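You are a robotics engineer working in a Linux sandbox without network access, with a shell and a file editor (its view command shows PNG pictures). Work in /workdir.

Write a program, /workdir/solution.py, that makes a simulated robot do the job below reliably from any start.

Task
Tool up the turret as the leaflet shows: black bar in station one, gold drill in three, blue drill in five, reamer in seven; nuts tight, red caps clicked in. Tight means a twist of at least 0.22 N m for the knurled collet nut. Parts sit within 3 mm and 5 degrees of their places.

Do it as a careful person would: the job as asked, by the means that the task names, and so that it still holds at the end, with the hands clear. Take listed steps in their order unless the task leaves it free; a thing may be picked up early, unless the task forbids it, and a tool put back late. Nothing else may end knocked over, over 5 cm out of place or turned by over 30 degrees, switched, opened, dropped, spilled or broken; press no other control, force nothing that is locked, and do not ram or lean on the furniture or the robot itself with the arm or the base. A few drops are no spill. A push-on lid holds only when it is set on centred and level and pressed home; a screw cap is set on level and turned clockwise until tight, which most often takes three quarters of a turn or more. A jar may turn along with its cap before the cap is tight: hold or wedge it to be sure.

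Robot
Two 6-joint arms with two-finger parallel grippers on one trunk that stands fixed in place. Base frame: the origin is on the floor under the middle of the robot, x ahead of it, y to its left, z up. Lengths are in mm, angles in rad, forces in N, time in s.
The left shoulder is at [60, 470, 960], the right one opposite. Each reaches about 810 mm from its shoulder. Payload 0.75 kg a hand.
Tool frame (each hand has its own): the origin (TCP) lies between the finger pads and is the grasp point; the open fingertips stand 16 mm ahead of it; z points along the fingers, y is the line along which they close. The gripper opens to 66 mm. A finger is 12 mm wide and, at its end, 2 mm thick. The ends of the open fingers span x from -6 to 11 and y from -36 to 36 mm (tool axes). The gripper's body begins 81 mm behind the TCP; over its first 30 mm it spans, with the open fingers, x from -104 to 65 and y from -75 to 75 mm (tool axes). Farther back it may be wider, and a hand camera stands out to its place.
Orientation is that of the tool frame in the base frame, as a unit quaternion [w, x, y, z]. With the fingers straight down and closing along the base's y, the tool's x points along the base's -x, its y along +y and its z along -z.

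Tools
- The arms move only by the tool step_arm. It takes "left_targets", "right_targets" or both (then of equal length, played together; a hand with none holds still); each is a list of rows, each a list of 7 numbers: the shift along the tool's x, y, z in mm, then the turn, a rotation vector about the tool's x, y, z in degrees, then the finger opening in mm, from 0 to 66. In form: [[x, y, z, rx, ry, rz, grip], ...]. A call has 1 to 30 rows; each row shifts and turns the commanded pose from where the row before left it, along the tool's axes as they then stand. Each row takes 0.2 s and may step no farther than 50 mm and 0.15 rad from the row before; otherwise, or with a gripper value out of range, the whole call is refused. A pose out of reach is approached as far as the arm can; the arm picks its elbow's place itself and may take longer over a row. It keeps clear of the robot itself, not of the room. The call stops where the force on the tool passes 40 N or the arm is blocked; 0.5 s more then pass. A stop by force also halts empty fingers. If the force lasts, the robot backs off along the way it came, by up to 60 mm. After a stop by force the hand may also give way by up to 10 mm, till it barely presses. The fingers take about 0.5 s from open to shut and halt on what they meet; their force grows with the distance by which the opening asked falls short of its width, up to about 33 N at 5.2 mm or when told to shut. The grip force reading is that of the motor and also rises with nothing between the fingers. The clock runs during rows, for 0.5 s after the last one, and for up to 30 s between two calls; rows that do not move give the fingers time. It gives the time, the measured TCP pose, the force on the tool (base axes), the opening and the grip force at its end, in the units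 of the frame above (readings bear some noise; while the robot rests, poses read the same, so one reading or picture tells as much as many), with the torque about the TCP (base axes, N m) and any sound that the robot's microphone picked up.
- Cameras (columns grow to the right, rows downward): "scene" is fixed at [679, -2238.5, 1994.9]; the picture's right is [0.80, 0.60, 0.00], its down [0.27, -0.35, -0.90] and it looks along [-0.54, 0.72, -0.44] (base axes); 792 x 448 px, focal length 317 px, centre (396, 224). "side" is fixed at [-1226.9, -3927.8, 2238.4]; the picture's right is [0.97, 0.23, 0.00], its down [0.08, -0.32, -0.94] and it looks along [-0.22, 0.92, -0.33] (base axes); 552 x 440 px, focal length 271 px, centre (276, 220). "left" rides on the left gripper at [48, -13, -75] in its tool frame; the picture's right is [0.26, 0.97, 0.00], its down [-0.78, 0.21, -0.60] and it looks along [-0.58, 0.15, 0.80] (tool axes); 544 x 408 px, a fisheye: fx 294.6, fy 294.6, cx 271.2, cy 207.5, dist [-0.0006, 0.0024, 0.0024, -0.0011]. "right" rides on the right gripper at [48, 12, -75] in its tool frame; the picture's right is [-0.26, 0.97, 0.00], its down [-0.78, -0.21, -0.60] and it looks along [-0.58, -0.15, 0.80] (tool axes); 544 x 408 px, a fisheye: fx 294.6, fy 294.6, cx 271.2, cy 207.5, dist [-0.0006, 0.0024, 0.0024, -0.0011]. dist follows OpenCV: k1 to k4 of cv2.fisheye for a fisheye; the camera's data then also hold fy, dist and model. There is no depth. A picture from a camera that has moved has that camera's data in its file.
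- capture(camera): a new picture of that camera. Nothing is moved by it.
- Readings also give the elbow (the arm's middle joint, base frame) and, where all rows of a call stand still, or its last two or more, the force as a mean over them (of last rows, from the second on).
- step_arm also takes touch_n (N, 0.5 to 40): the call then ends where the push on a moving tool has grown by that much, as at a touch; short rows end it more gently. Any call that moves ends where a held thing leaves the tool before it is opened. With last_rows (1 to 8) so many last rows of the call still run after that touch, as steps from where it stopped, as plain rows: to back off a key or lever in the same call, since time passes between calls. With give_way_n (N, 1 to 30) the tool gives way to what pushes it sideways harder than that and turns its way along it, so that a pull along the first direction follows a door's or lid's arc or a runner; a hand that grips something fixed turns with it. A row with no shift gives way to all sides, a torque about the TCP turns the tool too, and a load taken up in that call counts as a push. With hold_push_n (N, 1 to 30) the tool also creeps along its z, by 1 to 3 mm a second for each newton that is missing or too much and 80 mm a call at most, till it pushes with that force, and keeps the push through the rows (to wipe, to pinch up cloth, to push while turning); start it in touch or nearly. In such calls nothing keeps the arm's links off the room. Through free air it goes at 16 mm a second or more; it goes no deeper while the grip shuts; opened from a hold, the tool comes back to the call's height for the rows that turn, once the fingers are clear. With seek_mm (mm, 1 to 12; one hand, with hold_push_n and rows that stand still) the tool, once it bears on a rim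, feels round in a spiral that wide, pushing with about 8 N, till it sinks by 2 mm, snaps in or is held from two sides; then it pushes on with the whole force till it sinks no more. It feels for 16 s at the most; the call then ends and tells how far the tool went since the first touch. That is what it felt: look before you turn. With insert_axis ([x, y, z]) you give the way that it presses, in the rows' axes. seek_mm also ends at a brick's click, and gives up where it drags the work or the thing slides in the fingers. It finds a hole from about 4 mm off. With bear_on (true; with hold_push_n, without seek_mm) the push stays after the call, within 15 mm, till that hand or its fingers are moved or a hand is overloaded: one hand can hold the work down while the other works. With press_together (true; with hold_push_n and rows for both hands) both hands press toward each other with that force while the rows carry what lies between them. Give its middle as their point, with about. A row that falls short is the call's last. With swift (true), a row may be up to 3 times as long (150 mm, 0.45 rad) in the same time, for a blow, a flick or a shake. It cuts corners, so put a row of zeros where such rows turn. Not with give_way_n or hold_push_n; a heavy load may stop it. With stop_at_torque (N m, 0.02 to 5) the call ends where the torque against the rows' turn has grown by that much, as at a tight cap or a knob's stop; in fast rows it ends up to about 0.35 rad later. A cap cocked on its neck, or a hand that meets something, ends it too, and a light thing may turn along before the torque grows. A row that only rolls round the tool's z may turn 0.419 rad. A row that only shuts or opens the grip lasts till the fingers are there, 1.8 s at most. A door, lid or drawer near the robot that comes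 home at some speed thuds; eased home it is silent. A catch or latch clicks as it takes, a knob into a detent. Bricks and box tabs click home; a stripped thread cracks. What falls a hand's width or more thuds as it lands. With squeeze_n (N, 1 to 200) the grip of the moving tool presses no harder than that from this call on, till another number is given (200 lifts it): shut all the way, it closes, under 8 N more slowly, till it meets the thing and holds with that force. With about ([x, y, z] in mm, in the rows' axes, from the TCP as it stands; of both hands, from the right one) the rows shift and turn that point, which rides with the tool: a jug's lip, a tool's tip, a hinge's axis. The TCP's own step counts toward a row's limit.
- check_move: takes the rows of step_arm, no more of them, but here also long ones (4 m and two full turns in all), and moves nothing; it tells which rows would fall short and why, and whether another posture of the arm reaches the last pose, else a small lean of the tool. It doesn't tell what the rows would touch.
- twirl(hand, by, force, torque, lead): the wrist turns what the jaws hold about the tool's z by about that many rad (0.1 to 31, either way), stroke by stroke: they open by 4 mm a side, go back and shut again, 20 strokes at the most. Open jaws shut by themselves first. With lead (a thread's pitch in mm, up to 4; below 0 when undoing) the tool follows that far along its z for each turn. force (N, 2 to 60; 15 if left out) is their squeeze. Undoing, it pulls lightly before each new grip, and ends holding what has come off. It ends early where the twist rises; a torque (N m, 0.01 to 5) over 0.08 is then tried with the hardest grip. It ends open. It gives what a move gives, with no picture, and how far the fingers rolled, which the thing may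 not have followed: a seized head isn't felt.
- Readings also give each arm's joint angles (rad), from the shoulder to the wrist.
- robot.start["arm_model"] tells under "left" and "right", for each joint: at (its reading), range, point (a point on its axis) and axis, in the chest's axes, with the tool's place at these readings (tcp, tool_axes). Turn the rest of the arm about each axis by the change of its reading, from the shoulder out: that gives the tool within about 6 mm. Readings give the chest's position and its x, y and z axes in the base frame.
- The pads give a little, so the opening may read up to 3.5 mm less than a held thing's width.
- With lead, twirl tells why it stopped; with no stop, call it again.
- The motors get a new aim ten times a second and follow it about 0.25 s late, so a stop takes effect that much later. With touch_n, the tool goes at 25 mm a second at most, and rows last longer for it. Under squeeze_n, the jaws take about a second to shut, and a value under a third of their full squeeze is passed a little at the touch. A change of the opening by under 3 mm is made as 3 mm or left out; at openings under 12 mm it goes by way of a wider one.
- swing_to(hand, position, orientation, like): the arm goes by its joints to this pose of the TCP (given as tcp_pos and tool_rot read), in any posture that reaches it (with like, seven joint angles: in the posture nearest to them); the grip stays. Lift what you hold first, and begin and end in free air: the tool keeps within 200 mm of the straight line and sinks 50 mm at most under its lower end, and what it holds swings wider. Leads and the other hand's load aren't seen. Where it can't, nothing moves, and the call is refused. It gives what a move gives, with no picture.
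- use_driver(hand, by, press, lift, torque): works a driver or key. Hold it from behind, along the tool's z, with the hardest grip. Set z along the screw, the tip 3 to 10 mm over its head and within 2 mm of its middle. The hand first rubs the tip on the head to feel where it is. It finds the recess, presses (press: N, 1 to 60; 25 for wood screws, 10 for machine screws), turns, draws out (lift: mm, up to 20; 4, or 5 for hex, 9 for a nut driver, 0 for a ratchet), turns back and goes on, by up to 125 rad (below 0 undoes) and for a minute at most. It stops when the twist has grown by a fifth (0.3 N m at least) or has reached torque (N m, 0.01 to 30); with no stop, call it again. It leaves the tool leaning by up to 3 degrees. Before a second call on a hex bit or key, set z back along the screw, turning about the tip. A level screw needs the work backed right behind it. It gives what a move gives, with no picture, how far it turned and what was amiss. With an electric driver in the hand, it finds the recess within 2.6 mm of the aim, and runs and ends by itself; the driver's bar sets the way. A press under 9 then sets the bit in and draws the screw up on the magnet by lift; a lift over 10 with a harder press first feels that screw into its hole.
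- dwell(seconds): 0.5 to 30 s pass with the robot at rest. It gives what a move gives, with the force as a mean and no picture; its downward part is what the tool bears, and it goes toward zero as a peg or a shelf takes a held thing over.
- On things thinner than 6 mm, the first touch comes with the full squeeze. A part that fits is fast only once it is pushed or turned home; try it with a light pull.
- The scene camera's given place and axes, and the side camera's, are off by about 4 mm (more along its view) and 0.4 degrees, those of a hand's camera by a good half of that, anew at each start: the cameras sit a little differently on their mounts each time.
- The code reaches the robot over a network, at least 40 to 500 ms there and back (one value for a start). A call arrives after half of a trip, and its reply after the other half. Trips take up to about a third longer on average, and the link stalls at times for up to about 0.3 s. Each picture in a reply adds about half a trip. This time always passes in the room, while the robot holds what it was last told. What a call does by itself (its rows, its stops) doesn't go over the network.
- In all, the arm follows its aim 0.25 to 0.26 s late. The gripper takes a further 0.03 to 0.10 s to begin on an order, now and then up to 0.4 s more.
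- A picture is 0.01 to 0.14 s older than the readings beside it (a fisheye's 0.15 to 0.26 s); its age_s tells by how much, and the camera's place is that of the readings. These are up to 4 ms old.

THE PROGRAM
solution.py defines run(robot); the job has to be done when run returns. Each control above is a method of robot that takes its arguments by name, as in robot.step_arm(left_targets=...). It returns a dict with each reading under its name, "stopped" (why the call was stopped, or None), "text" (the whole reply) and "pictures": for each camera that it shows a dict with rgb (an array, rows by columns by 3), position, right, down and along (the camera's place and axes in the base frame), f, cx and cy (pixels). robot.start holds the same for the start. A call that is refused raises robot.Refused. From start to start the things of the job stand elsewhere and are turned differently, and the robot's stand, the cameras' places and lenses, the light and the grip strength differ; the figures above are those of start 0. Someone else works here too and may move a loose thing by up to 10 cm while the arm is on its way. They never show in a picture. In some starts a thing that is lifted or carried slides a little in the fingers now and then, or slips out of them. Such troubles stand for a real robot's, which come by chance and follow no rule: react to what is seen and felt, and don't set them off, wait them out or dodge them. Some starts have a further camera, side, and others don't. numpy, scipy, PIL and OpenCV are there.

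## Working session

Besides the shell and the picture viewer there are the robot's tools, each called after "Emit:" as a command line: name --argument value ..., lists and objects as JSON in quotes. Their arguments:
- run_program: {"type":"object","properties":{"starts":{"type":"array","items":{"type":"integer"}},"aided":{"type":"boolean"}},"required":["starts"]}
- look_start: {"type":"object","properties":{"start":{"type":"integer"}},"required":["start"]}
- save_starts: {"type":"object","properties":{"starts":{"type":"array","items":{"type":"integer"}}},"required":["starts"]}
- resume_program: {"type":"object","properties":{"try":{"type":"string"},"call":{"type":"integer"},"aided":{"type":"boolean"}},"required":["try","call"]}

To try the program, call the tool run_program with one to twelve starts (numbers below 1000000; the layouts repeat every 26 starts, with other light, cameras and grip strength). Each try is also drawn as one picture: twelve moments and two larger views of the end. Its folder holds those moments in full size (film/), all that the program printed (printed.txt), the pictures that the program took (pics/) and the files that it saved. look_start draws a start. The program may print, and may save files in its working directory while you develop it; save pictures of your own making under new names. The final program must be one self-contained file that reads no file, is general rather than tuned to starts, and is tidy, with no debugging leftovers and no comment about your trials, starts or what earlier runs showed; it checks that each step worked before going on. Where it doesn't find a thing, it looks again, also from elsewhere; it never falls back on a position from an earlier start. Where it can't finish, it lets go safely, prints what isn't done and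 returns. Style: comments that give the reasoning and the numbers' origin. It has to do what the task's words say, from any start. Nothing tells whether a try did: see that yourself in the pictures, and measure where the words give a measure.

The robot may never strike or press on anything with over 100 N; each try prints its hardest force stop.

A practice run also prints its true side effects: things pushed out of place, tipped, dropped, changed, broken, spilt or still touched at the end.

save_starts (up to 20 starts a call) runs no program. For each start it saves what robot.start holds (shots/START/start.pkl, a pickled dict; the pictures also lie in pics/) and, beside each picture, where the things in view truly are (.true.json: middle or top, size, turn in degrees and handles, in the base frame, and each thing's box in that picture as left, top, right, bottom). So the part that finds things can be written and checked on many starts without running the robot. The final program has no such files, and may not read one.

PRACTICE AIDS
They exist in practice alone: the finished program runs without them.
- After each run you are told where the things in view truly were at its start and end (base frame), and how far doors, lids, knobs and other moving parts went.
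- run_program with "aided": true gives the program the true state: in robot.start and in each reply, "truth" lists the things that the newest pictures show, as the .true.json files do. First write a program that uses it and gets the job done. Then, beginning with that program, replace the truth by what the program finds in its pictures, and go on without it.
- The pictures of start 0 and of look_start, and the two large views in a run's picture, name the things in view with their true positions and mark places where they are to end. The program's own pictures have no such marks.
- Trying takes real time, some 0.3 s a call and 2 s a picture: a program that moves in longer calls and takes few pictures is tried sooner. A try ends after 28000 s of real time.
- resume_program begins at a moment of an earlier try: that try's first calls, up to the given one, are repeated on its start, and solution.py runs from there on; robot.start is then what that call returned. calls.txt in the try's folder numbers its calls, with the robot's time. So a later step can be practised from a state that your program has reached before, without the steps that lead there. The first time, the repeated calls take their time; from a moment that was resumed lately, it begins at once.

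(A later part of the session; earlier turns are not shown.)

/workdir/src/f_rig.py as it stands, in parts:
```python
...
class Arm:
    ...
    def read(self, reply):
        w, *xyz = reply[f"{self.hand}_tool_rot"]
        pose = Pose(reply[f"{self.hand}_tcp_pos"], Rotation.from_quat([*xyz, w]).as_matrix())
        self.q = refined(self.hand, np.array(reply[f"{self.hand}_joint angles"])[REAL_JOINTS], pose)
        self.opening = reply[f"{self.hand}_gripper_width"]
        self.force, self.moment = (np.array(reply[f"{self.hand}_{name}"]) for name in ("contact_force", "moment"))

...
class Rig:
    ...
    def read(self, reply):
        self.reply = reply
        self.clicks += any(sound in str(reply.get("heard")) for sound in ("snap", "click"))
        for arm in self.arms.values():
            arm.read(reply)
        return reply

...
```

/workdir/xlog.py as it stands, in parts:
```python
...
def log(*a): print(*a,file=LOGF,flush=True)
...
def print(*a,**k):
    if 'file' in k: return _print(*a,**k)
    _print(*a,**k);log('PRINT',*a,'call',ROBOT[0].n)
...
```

```bash
cd /workdir; python3 - <<'EOF'
import re
L=open('runs/058_start158/log.txt').read().split('\n')
i=[k for k,l in enumerate(L) if l.startswith('DO the collet holder of station 7')][0]
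for l in L[i:i+45]: print(l[:330])
EOF
```

```text
DO the collet holder of station 7 7 f 0
TAKE collet holder left lean 40 h65 spin 330 open 48 cost 0.3 [-69.3 404.8   0.1] lift 22.0 call 283 t 489.0
  confirm v [54, 55] [1, 1] a0.75 c1.00 d [-0.2  0.3  0.2] T[-0.4 -0.  -0. ] t0/0 y110
  look v56 a0.69 n198 dfoot [0.3 0.5 0.7] dax 0.5 corr [ 0.2 -0.3  0.2] T[ 0.2 -1.2 -0.8] t0/1 y110
 PUT [ 0.  83.  25.5] spin 290 cost 0.4 lift 62.0 w 31.1 call 298
  look v57 a0.65 n199 dfoot [-0.7  0.9 -0.6] dax 1.5 corr [ 0.1  0.6 -0.8] T[ 0.3 -0.3 -1. ] t1/0 y-154
   feel_down True -2.5,0.2,9.7(0) -2.4,0.1,10.4(-4) -1.4,-0.1,11.1(-8) 0.8,-1.2,12.5(-13) 2.9,-2.7,13.7(-19) 0.0,0.6,6.3(-11) 0.4,0.6,5.3(-2) 1.4,-0.3,6.0(-5) 0.5,0.8,2.7(-4) 0.9,0.8,2.1(-2) 1.7,0.1,2.3(-5) 1.1,0.9,-0.2(-5) 1.1,-0.1,-0.7(-2) 1.0,-0.2,-0.8(-4) 0.4,-0.5,-2.9(-5) 0.6,-0.7,-3.7(-2) 0.8,-0.5,-6.4(-2) F [ 1.7 -2.2  0.
   lower None 0.8,-0.5,30.1(0) 1.0,-1.1,20.3(-0) 1.0,-1.1,10.0(0) 1.2,-1.4,2.0(-2) 1.6,-2.1,1.8(-3) 1.8,-2.4,1.8(-6) F [-2.   4.2  6.8] lead [-0.4  0.5 -5.8] call 324
 AT the collet holder of station 7 v [58] a0.64 c1.00 n213 [ 0.2 -0.4 25.5] home True T[-0.2  0.7  0.8] t0/0 y-152 t 560.0
STATE 5 call 329 t 560.0
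DO the collet holder of station 3 3 f 0
TAKE collet holder left lean 50 h65 spin 40 open 48 cost 3.8 [145.4 170.7  -0.3] lift 22.0 call 329 t 560.0
  confirm v [59, 60] [1, 1] a0.65 c1.00 d [ 0.1  0.1 -0. ] T[-0.4  0.2  0.5] t0/0 y20
  look v61 a0.61 n206 dfoot [ 1.  -0.8  0.9] dax 1.5 corr [0.1 0.  0. ] T[-1.   0.7  0.3] t1/2 y20
 PUT [-100.  200.    0.] spin 230 cost 0.7 lift 22.0 w 30.2 call 345
      !! 346 stopped in row 5 (left hand): the force on the tool passed its limit at 40 N (the readings are from after the stop); the commanded pose is now the measured one None
      !! 347 stopped in row 4 (left hand): the force on the tool passed its limit at 40 N (the readings are from after the stop); the commanded pose is now the measured one None
  look v62 a0.63 n203 dfoot [1.1 1.5 0.6] dax 0.8 corr [ 0.2 -0.2 -0. ] T[ 0.6 -0.9 -1.1] t1/1 y-55
   feel_down True -1.6,2.4,21.4(0) 0.3,1.8,16.8(-0) 0.2,1.1,11.1(1) 0.4,-0.3,8.2(-1) -0.0,-0.4,5.1(0) 1.0,-1.4,4.4(-2) 2.0,-2.1,3.0(-3) 2.3,-2.6,1.4(-1) 1.9,-3.1,1.2(-2) 1.9,-3.2,1.2(-5) 2.1,-3.1,1.0(-7) F [10.5 -5.5  4.5] lead [-3.   3.5 -7. ] call 361
   lower None 2.1,-3.1,1.0(-7) F [10.5 -5.5  4.5] lead [-3.   3.5 -7. ] call 361
TAKE collet holder right lean 30 h65 spin 60 open 48 cost 0.1 [-100.  200.    0.] lift 22.0 call 365 t 616.1
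PRINT At the collet holder of station 3: a collet holder has been moved. call 371
      !! 372 None thud
REVIEW red2 0.80/517 red4 0.78/600 red6 0.78/544 red8 0.80/413 col7 0.68/951
REVIEW red2 0.79/577 red4 0.77/623 red6 0.79/553 red8 0.81/579 col7 0.70/749
REVIEW red2 0.73/594 red4 0.76/582 red6 0.79/553 red8 0.80/591 col7 0.72/815
STOCK missing ['collet holder'] odd [] call 484
STATE 6 call 484 t 883.9
DO the collet holder of station 3 3 f 1
PRINT At the collet holder of station 3: there is no way to fetch it. call 484
REVIEW red2 0.76/469 red4 0.77/543 red6 0.77/485 red8 0.79/487 col7 0.59/637
STOCK missing ['collet holder'] odd [] call 522
STATE 7 call 522 t 975.8
DO the collet holder of station 3 3 f 2
PRINT At the collet holder of station 3: there is no way to fetch it. call 522
REVIEW red2 0.78/488 red4 0.74/571 red6 0.78/577 red8 0.79/418 col7 0.62/963
STOCK missing ['collet holder'] odd [] call 560
STATE 8 call 560 t 1063.1
DO the collet holder of station 3 3 f 3
PRINT At the collet holder of station 3: there is no way to fetch it. call 560
REVIEW red2 0.79/517 red4 0.79/601 red6 0.78/548 red8 0.80/415 col7 0.67/956
STOCK missing ['collet holder'] odd [] call 598
STATE 9 call 598 t 1151.8
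DO the spring collet of station 7 7 f 0
TAKE spring collet right lean 30 h36 spin 250 open 40 cost 0.2 [-124.4 -493.8   -0. ] lift 22.0 call 598 t 1151.8
```

```bash
cd /workdir; python3 - <<'EOF'
import re
L=open('runs/058_start180/log.txt').read().split('\n')
i=[k for k,l in enumerate(L) if l.startswith('DO the spring collet of station 3')][0]
for l in L[i:i+25]: print(l[:400])
i=[k for k,l in enumerate(L) if 'does not come up' in l][0]
for l in L[i-12:i+12]: print(l[:300])
EOF
```

```text
DO the spring collet of station 3 3 f 0
TAKE spring collet right lean 20 h36 spin 340 open 40 cost 3.5 [-165.7 -348.8    3.3] lift 22.0 call 325 t 510.5
  confirm v [63, 64] [1, 1] a0.52 c1.00 d [-2.4  1.1 -0.4] T[-4.4 -2.4 -1.9] t0/19 y-170
PRINT At the spring collet of station 3: the right arm cannot follow a straight line there. call 332
REVIEW red2 0.79/331 red4 0.81/591 red6 0.80/547 red8 0.78/427 col7 0.68/501 col3 0.67/980 spr7 0.67/349
STOCK missing [] odd [('boring holder', array([211., 157.,  41.]), 151)] call 370
STATE 8 call 370 t 586.2
DO the spring collet of station 3 3 f 1
TAKE spring collet right lean 30 h36 spin 70 open 40 cost 0.3 [-177.7 -353.1   -0. ] lift 22.0 call 370 t 586.2
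  confirm v [83, 84] [1, 1] a0.65 c1.00 d [-0.1  0.3  0.2] T[-0.2 -0.3 -0.2] t0/0 y-170
  look v85 a0.69 n93 dfoot [ 0.8 -1.1  0.4] dax 2.0 corr [ 0.2  0.3 -0.3] T[ 0.5 -0.5 -1. ] t1/2 y-170
 PUT [  0.9 -82.7  75.5] spin 40 cost 0.0 lift 47.0 w 23.2 call 383
      !! 384 stopped in row 4 (right hand): the held thing left the tool; the commanded pose is now the measured one thud
PRINT At the spring collet of station 3: the right arm was stopped in row 4 (right hand): the held thing left the tool; the commanded pose is now the measured one. call 384
      !! 385 None thud, thud, thud, thud
REVIEW red2 0.79/468 red4 0.79/492 red6 0.77/486 red8 0.78/577 col7 0.59/504 col3 0.66/331 spr7 0.60/279
REVIEW red2 0.80/585 red4 0.77/600 red6 0.78/591 red8 0.79/612 col7 0.65/804 col3 0.68/954 spr7 0.60/431
STOCK missing [] odd [('spring collet', array([ 336., -248.,   20.]), 14), ('boring holder', array([211., 157.,  41.]), 151)] call 463
STATE 9 call 463 t 775.0
DO the spring collet of station 3 3 f 2
PRINT At the spring collet of station 3: there is no way to fetch it. call 463
REVIEW red2 0.80/564 red4 0.77/520 red6 0.77/569 red8 0.79/464 col7 0.66/350 col3 0.64/483 spr7 0.55/169
REVIEW red2 0.80/578 red4 0.77/594 red6 0.79/597 red8 0.80/575 col7 0.67/659 col3 0.66/879 spr7 0.59/378
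STOCK missing [] odd [('spring collet', array([ 344., -249.,   15.]), 19), ('boring holder', array([211., 157.,  41.]), 153)] call 540
STATE 10 call 540 t 956.6
 PUT [83.  -0.  25.5] spin 335 cost 3.5 STEEP lift 62.0 w 44.5 call 893
  look v211 a0.71 n163 dfoot [-0.2 -0.1 -0.1] dax 0.2 corr [-0.   0.1  0.1] T[-0.3  0.2 -0.1] t1/1 y49
   feel_down True 0.3,-0.5,21.1(0) 0.5,0.7,15.0(1) 1.2,0.6,11.7(-2) 1.4,0.8,6.3(2) 1.5,0.9,4.5(-1) 1.3,1.6,1.6(0) 1.2,1.7,0.0(-1) 0.1,0.3,-2.6(0) 0.2,0.4,-6.7(2) F [-3.   3.  -0.3] lead [0. 0. 0.] call 905
   lower None 0.2,0.4,29.8(0) 1.0,0.1,20.6(-1) 1.4,-0.3,11.5(-1) 1.3,0.1,1.6(-0) 2.0,-0.2,0.7(-2) 2.3,-0.6,0.6(-5) F [-2.3  3.3  5.5] lead [-0.3  0.8 -5. ] call 910
 AT the boring holder of station 5 v [212] a0.79 c1.00 n146 [ 0.7 -0.2 25.5] home True T[-0.4  0.1  0.5] t0/1 y50 t 1663.5
STATE 14 call 916 t 1663.5
DO the boring holder of station 1 1 f 0
TAKE boring holder left lean 140 h19 spin 280 open 36 cost 4.2 [195.  152.3  72.2] lift 22.0 call 916 t 1663.5
  confirm v [213, 214] [1, 0] a0.67 c0.74 d [ 0.4 -1.2  0.2] T[-0.8  0.1 -0.5] t152/152 y121
      !! 929 stopped in row 2 (left hand): the force on the tool passed its limit at 40 N (the readings are from after the stop); the commanded pose is now the measured one None
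      !! 932 stopped in row 1 (left hand): the force on the tool passed its limit at 40 N (the readings are from after the stop); the commanded pose is now the measured one None
      !! 936 stopped in row 1 (left hand): the force on the tool passed its limit at 40 N (the readings are from after the stop); the commanded pose is now the measured one None
PRINT At the boring holder of station 1: the boring holder does not come up. call 937
  look v215(free) a0.55 n91 dfoot [-1.3  0.3 -0.5] dax 1.5 corr [0. 0. 0.] T[ 0.6 -0.3 -0.3] t153/152 y121
 PUT [-180.   195.    22.8] spin 0 cost 0.4 lift 22.0 w 19.4 call 943
  look v216(free) a0.72 n127 dfoot [-0.2  1.4  7.2] dax 20.2 corr [-0. -0.  0.] T[0.4 1.  0.5] t111/110 y153
   feel_down False -0.3,-0.3,16.5(0) -0.2,-0.6,15.8(-4) -0.2,-2.7,13.1(-7) -0.2,-2.2,8.9(-0) -0.1,-1.9,6.0(-0) -0.1,-1.9,5.9(-2) -0.0,-1.8,5.9(-5) -0.0,-2.0,5.8(-7) -0.0,-2.0,5.8(-10) -0.0,-2.0,5.8(-12) -0.1,-2.0,5.7(-15) -0.1,-2.0,5.7(-17) F [-9.1  5.9 30.1] lead [  0.2   6.8 -17.2] call 960
   lower None -0.1,-2.0,5.7(-17) F [-9.1  5.9 30.1] lead [  0.2   6.8 -17.2] call 960
REVIEW red2 0.79/497 red4 0.78/513 red6 0.77/413 red8 0.77/499 col7 0.57/200 col3 0.62/565 rea7 0.68/185 col7 0.71/363 bor5 0.84/685
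REVIEW red2 0.80/611 red4 0.79/598 red6 0.79/591 red8 0.79/611 col7 0.65/470 col3 0.68/903 rea7 0.71/361 col7 0.74/646 bor5 0.84/855
REVIEW red2 0.77/612 red4 0.79/598 red6 0.79/591 red8 0.77/612 col7 0.73/477 col3 0.71/793 rea7 0.76/390 col7 0.74/645 bor5 0.84/855
STOCK missing ['spring collet'] odd [('boring holder', array([-177.,  227.,   23.]), 90)] call 1074
STATE 15 call 1074 t 1976.9
DO the boring holder of station 1 1 f 1
```

```bash
cd /workdir; grep -B6 -A6 "PRINT.*left the tool" runs/058_start181/log.txt | cut -c1-250
```

```text
DO the collet nut of station 7 7 f 0
TAKE collet nut left lean 30 h15 spin 210 open 58 cost 0.4 [-170.   111.6    0.2] lift 22.0 call 594 t 843.5
  confirm v [102, 103] [1, 1] a0.72 c1.00 d [ 0.   0.2 -0.2] T[0.  0.2 0.1] t0/0 y-88
  look v104 a0.63 n109 dfoot [-0.1 -0.3  0.7] dax 0.8 corr [-0.1  0.1  0.1] T[-0.5 -0.7  0.1] t0/1 y-89
 PUT [ 0.3 82.4 98.3] spin 320 cost 0.0 lift 102.0 w 41.3 call 610
      !! 611 stopped in row 4 (left hand): the held thing left the tool; the commanded pose is now the measured one None
PRINT At the collet nut of station 7: the left arm was stopped in row 4 (left hand): the held thing left the tool; the commanded pose is now the measured one. call 611
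 AT the collet nut of station 7 v [109] a0.25 c0.18 n140 [-0.2 -0.9 98.1] home True  t 929.6
REVIEW red2 0.78/500 red4 0.74/360 red6 0.80/360 red8 0.77/498 col7 0.58/182 col3 0.70/349 spr7 0.54/102 spr3 0.63/211 rea7 0.66/145 gol3 0.66/181
STOCK missing [] odd [] call 652
STATE 12 call 652 t 929.6
DO the collet nut of station 7 7 f 1
TAKE collet nut right lean 40 h15 spin 150 open 58 cost 1.0 [-167.2   99.2    0.2] lift 22.0 call 652 t 929.6
--
DO the boring holder of station 1 1 f 0
TAKE boring holder left lean 30 h54 spin 130 open 62 cost 1.0 [132.  134.3  -0.4] lift 22.0 call 1183 t 1864.9
  confirm v [148, 149] [1, 1] a0.76 c1.00 d [ 0.3 -0.1 -0.2] T[-0.3 -0.2  0.5] t0/0 y-104
  look v150(free) a0.69 n149 dfoot [ 0.5 -0.3  0.6] dax 1.5 corr [-0. -0.  0.] T[-1.  -0.3  0.4] t1/2 y-102
 PUT [-83.    0.   25.5] spin 320 cost 0.2 lift 62.0 w 44.2 call 1202
      !! 1203 stopped in row 6 (left hand): the held thing left the tool; the commanded pose is now the measured one None
PRINT At the boring holder of station 1: the left arm was stopped in row 6 (left hand): the held thing left the tool; the commanded pose is now the measured one. call 1203
REVIEW red2 0.78/443 red4 0.77/470 red6 0.78/530 red8 0.76/425 col7 0.72/260 col3 0.74/350 rea7 0.68/143 gol3 0.66/353 col7 0.68/258 col3 0.77/559 bor5 0.87/555
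STOCK missing [] odd [] call 1244
STATE 16 call 1244 t 1955.7
DO the boring holder of station 1 1 f 1
TAKE boring holder left lean 30 h67 spin 120 open 62 cost 0.8 [130.9 133.5  -0.6] lift 22.0 call 1244 t 1955.7
  confirm v [169, 170] [1, 1] a0.77 c1.00 d [ 0.2 -0.2 -0. ] T[-0.1  0.7  0.6] t0/0 y-110
  look v171(free) a0.79 n160 dfoot [ 1.9 -0.8  0.4] dax 2.3 corr [-0.  0.  0.] T[-1.   0.3  0.6] t2/3 y-109
 PUT [-83.    0.   25.5] spin 315 cost 0.1 lift 62.0 w 45.0 call 1263
      !! 1264 stopped in row 10 (left hand): the held thing left the tool; the commanded pose is now the measured one thud
PRINT At the boring holder of station 1: the left arm was stopped in row 10 (left hand): the held thing left the tool; the commanded pose is now the measured one. call 1264
REVIEW red2 0.81/496 red4 0.78/491 red6 0.80/570 red8 0.78/368 col7 0.67/395 col3 0.74/368 rea7 0.71/265 gol3 0.63/373 col7 0.73/279 col3 0.70/515 bor5 0.86/580
STOCK missing [] odd [('boring holder', array([174.,  -6.,  22.]), 81)] call 1305
STATE 17 call 1305 t 2054.5
DO the boring holder of station 1 1 f 2
PRINT At the boring holder of station 1: there is no way to fetch it. call 1305
REVIEW red2 0.77/500 red4 0.74/325 red6 0.78/356 red8 0.78/586 col7 0.67/202 col3 0.74/182 rea7 0.68/227 gol3 0.65/177 col7 0.75/278 col3 0.73/353 bor5 0.84/842
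```

```bash
cd /workdir && wc -l src/*.py && cat src/k_job.py
```

```text
   264 src/a_geom.py
   242 src/b_vision.py
   219 src/c_bench.py
   129 src/d_parts.py
   113 src/e_room.py
   264 src/f_rig.py
   271 src/g_find.py
   229 src/h_eyes.py
   293 src/i_plan.py
   417 src/j_hands.py
   336 src/k_job.py
  2777 total


# ------------------------------------------------------------------------------------ the job
class Step:
    """One part's place in the turret: how deep its foot goes into the station, or into an earlier part."""

    def __init__(self, kind, number, depth, into=None, over=None):
        self.kind, self.number, self.depth, self.into, self.over = kind, number, depth, into, over
        self.part = None
        self.done = self.clicked = False
        self.failures = 0

    def __str__(self):
        return f"the {self.kind.name} of station {self.number}"

    @property
    def ready(self):
        return all(step.done for step in (self.into, self.over) if step)

    def mouth(self, bench):
        if self.into is None:
            return Mouth(bench(station(self.number)))
        below = self.into.part
        return Mouth((below.pose if below else self.into.pose(bench))(UP * self.into.kind.length), below)

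    def pose(self, bench):
        return Pose(self.mouth(bench).point - UP * self.depth)

    def is_home(self, bench, pose):
        """Whether a part with this pose is down in its seat; a nut may also be anywhere on its thread."""
        height = pose.p[2] - self.pose(bench).p[2]
        return -2.2 - THREAD_LENGTH * (self.kind is NUT) < height < 2.2

    def accept(self, part):
        self.part, part.step = part, self

    def site(self, bench, solids):
        mouth = self.mouth(bench)
        if self.over:
            # The nut is narrowest at its top, which meets the tool's end when the foot is this far past it.
            mouth = Mouth(self.over.part.pose(UP * (self.over.kind.length - 20)), self.over.part, guides=False)
        return Site(self.kind, self.pose(bench), solids, mouth)


def leaflet_steps():
    """The steps in the leaflet's order. The depths are those of the parts' shanks and bores."""
    caps = [Step(CAP, number, 14.5) for number in (2, 4, 6, 8)]
    holders = [Step(COLLET_HOLDER, number, SHANK) for number in (7, 3)]
    collets = [Step(COLLET, holder.number, 25.0, holder) for holder in holders]
    tools = [Step(kind, collet.number, 38.0, collet) for kind, collet in zip((REAMER, GOLD_DRILL), collets)]
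    nuts = [Step(NUT, holder.number, 3.0, holder, tool) for holder, tool in zip(holders, tools)]
    borers = [Step(BORING_HOLDER, number, SHANK) for number in (5, 1)]
    sleeves = [Step(SLEEVE, borer.number, 29.0, borer) for borer in borers]
    bars = [Step(kind, sleeve.number, 39.0, sleeve) for kind, sleeve in zip((BLUE_DRILL, BLACK_BAR), sleeves)]
    return caps + holders + collets + tools + nuts + borers + sleeves + bars


MOST_FAILURES = 7
AWKWARD = 7.0  # a cost above this means a stretched arm or little room


class Job:
    def __init__(self, robot):
        self.rig = Rig(robot)
        self.scout = Scout(self.rig)
        self.steps = leaflet_steps()
        self.carry = None
        self.lost = 0  # parts that a thorough search has not brought to light
        self.stocktakings = 0

    @property
    def loose(self):
        return [part for part in self.scout.parts if not part.step]

    @property
    def slots(self):
        """Holes for a tool to stand in, as mouth and depth: its rack's, and collets and sleeves that are empty."""
        bench, depth = self.scout.bench, RACKS["tool rack"][1] - TOOL_SLOTS[0][2]
        return [(Mouth(bench(slot + UP * depth)), depth) for slot in TOOL_SLOTS] + [
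            (step.mouth(bench), step.depth) for step in self.steps if step.kind in TOOLS and step.ready and not step.part]

    def source(self, part, more=()):
        return Site(part.kind, part.pose, self.scout.solids([part]) + list(more))

    def fit_at(self, step, views, highest):
        """The best fit of the step's part on its axis, from its seat up to that much higher."""
        pose, solids = step.pose(self.scout.bench), self.scout.solids([step.part, self.carry and self.carry.part])
        doubt = np.diag(spread([0.8, 0.8, 2.0], 1.0) ** 2)
        fits = [Fit(step.kind, pose.shifted(UP * up), doubt, views, solids)
                for up in np.arange(-THREAD_LENGTH * (step.kind is NUT), highest, 3.0)]
        return max(fits, key=lambda fit: fit.merit + 0.08 * step.is_home(self.scout.bench, fit.pose))

    def review(self, views):
        """Brings what is known about the turret up to date."""
        scout = self.scout
        for step in reversed(self.steps):
            # What lies under another part hardly shows, but it is there as long as that one is.
            covered = any(other.part and step in (other.into, other.over) for other in self.steps)
            if step.part and not covered and scout.is_gone(step.part, views):
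                scout.parts.remove(step.part)
                step.part, step.done = None, False
        for step in self.steps:
            if step.ready and not step.part and step.kind in scout.missing():
                near = views_of(step.mouth(scout.bench).point + 10 * UP, views, scout.solids())
                fit = near and self.fit_at(step, near, step.depth + 6)
                if fit and fit.merit > SURE:
                    scout.parts.append(Part(step.kind, fit.pose))
                    if step.is_home(scout.bench, fit.pose) and (step.clicked or step.kind is not CAP):
                        step.accept(scout.parts[-1])

    def take_stock(self):
        """Finds all the parts anew; while some are missing, it looks again from elsewhere."""
        scout, views, self.carry = self.scout, [], None
        self.stocktakings += 1
        for distance, swing in ((320, 0.25 * (self.stocktakings % 3 - 1)), (270, 0.5), (250, -0.5)):
            views += scout.survey(distance, swing)
            scout.find_leaflet(views)
            scout.parts = [part for part in scout.parts if part.step]
            self.review(views)
            scout.find_loose(views, [Pose(mouth.point - UP * depth) for mouth, depth in self.slots])
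            if len(scout.missing()) <= self.lost:
                break
        self.lost = len(scout.missing())

    def best_way(self, parts, site_for):
        """The cheapest way for one of the parts to its site: cost, first carry, part and site; or None."""
        best = None
        for part in parts:
            site = site_for(part)
            way = first_leg(self.rig, self.source(part), site, self.slots, best[0] if best else math.inf)
            best = (*way, part, site) if way else best
        return best

    def move(self, part, leg):
        self.carry = Carry(self.scout, part, leg.hold)
        self.carry.take(leg.source, leg.taking)
        self.carry.put(leg.target, leg.target.options[leg.hold.key])

    def set_aside(self, part, neighbour=None):
        """Moves a part to where it can still be taken when the turret is complete, and the neighbour too."""
        bench, best = self.scout.bench, None
        source = self.source(part)
        built = [rod for step in self.steps if step.kind is not part.kind for rod in step.kind.rods(step.pose(bench))]
        for site in standing_rests(part.kind, bench, source.solids + built * part.kind.stands, self.slots):
            later = taking_cost(self.rig, site)
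            if neighbour and later < AWKWARD:
                solids = self.scout.solids([part, neighbour]) + part.solids(site.pose)
                later = max(later, taking_cost(self.rig, Site(neighbour.kind, neighbour.pose, solids)) / 2)
            way = later < AWKWARD and norm(site.pose.p - part.pose.p) > 20 and first_leg(
                self.rig, source, site, [], best[0] - later if best else math.inf)
            best = (way[0] + later, way[1]) if way else best
        if best:
            self.move(part, best[1])
        return bool(best)

    def drag(self, part, cost, limit):
        """Drags a part over the table to where taking it costs less, with a tool dipped into its bore.

        The limit is on the cost of reaching it with the tool. Returns whether the part was dragged.
        """
        scout = self.scout
        if not part.kind.bore or part.pose.R[2, 2] < 0.99 or abs(part.pose.p[2] - scout.bench.p[2]) > 1:
            return False
        dipped = Pose(part.pose(UP * (part.kind.length - DIP)))
        for _ in range(3):
            way = self.best_way([stick for stick in self.loose if stick.kind in TOOLS],
                                lambda stick: Site(stick.kind, dipped, scout.solids([stick]), limit=limit))
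            if way is None:
                break
            _, leg, stick, site = way
            if leg.target is not site:
                self.move(stick, leg)
                continue
            end = best_drag(self.rig, leg, Site(part.kind, part.pose, scout.solids([part, stick])), cost - LEG_COST)
            if end is None:
                break
            self.carry = Carry(scout, stick, leg.hold)
            self.carry.take(leg.source, leg.taking)
            self.carry.bring_over(site, site.options[leg.hold.key])
            self.carry.drag(part, end)
            self.carry.put_away(self.slots)
            return True
        return False

    def draw_near(self):
        """Parts behind the turret can only be got at while it is still low, so they are seen to early."""
        for part in self.loose:
            cost = taking_cost(self.rig, Site(part.kind, part.pose, self.scout.solids(self.loose)))
            if cost > 2 * AWKWARD:
                self.drag(part, cost, AWKWARD + 1)

    def candidates(self, step):
        """The loose parts that a step can use. One that is already part of the way in is the one to go on with."""
        parts, place = [part for part in self.loose if part.kind is step.kind], step.pose(self.scout.bench).p
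        return [part for part in parts if norm((part.middle - place)[:2]) < 8] or parts

    def make_way(self, step):
        """Moves aside the parts that lie on the step's place, or that it would put out of reach."""
        pose = step.pose(self.scout.bench)
        balls, rods = placed(step.kind.balls, pose), step.kind.rods(pose)
        for part in self.loose:
            if self.candidates(step) == [part]:
                continue
            if min(clearance(balls + [0, 0, up, 0], part.solids()) for up in (0, 20, 40)) < 4:
                if not self.set_aside(part):
                    raise Trouble(f"a {part.kind.name} is in the way")
            elif norm((part.middle - pose.p)[:2]) < 230 and part.kind.stands:
                after = taking_cost(self.rig, self.source(part, rods))
                if after > AWKWARD and after > taking_cost(self.rig, self.source(part)) + 0.5:
                    self.set_aside(part)

    def uncover(self, part):
        """Makes a part easier to take, by moving a neighbour or dragging it off; returns whether it could."""
        cost = taking_cost(self.rig, self.source(part))
        for other in sorted(self.loose, key=lambda other: norm(other.middle - part.middle))[1:6]:
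            freed = taking_cost(self.rig, Site(part.kind, part.pose, self.scout.solids([part, other])))
            if other.kind.stands and freed + LEG_COST < cost and self.set_aside(other, part):
                return True
        return cost > 2 * AWKWARD and self.drag(part, cost, math.inf)

    def fetch(self, step):
        """Brings the handiest part of its kind to the step's place."""
        scout = self.scout
        for _ in range(5):
            best = self.best_way(self.candidates(step), lambda part: step.site(scout.bench, scout.solids([part])))
            if (best is None or best[0] > 2 * LEG_COST) and any(map(self.uncover, self.candidates(step))):
                continue
            if best is None:
                raise Trouble("there is no way to fetch it")
            _, leg, part, target = best
            try:
                self.move(part, leg)
            finally:
                if self.carry.site is target:
                    step.clicked = self.carry.clicked
            if leg.target is target:
                return part
        raise Trouble("it is still on its way")

    def screw_on(self, step):
        scout, seat = self.scout, step.pose(self.scout.bench).shifted(-UP * THREAD_LENGTH)
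        fit = self.fit_at(step, run_down(scout, step.part, seat), 13)
        step.part.pose = fit.pose
        if fit.merit < PRESENT or fit.pose.p[2] > seat.p[2] + 2.5:
            raise Trouble("it has not come down its thread")
        tighten(scout, step.part, seat)

    def do(self, step):
        scout = self.scout
        if step.part is None:
            # The right hand can pass a tool to the left one only once there is a collet to stand it in.
            if step.failures < 2 and (step is self.steps[0] or step.kind in TOOLS):
                self.draw_near()
            self.make_way(step)
            part = self.fetch(step)
            fit = self.fit_at(step, [scout.look(self.carry.hand)], 13)
            part.pose = fit.pose
            if fit.merit < PRESENT or not step.is_home(scout.bench, fit.pose):
                raise Trouble("it is not seen in its seat")
            if step.kind is CAP and not step.clicked:
                raise Trouble("it has not clicked in")
            step.accept(part)
        if step.kind is NUT:
            self.screw_on(step)
        step.done = True

    def free_hand(self, hand):
        """Puts down what the hand holds, or lets go of what it grips."""
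        rig, arm = self.rig, self.rig.arms[hand]
        for _ in range(3):
            if arm.load and self.carry.holds:
                try:
                    self.carry.put_away(self.slots)
                except Trouble as trouble:
                    rig.note_setback()
                    print(f"Putting down the {self.carry.kind.name}: {trouble}.")
        if arm.load and self.carry.holds:
            self.carry.lower(self.scout.bench.p[2])
        if arm.load or arm.grip == 0:
            let_go(rig, hand, arm.opening + 14, bool(self.carry and self.carry.approach and self.carry.approach.steep))

    def withdraw(self):
        """Gets both hands empty and out of the way; returns whether that worked."""
        for attempt in range(4):
            try:
                for hand in HANDS:
                    self.free_hand(hand)
                for hand in HANDS[::(-1) ** attempt]:
                    if attempt > 1:
                        self.rig.glide(hand, backed_off(self.rig.tool(hand), 15).shifted(15 * UP), rest=1)
                    self.scout.park(hand)
                return True
            except Trouble as trouble:
                print(f"Withdrawing: {trouble}.")
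        return False

    def work(self):
        """Does the steps in their order. After any trouble the whole bench is looked over again."""
        known, checked, mishaps = False, False, 0
        while mishaps < 6:
            step = None
            try:
                if not self.scout.calibrated:
                    self.scout.find_bench()
                if not known:
                    self.take_stock()
                    known = True
                # A step that keeps failing waits for the others; they may clear the way for it.
                step = min((step for step in self.steps if step.ready and not step.done and step.failures < MOST_FAILURES),
                           key=lambda step: step.failures // 4, default=None)
                if step:
                    checked = False
                    self.do(step)
                elif checked:
                    return
                else:
                    checked, self.carry = True, None
                    self.review(self.scout.round_turret())
                    known = len(self.scout.missing()) <= self.lost
            except Trouble as trouble:
                print(f"At {step}: {trouble}." if step else f"Looking round: {trouble}.")
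                if step:
                    step.failures += 1
                else:
                    mishaps += 1
                known = False
                self.rig.note_setback()
                mishaps += not self.withdraw()


def run(robot):
    job = Job(robot)
    job.work()
    job.withdraw()
    left = [str(step) for step in job.steps if not step.done]
    print("Not done: " + "; ".join(left) + "." if left else "The turret is tooled up.")
```

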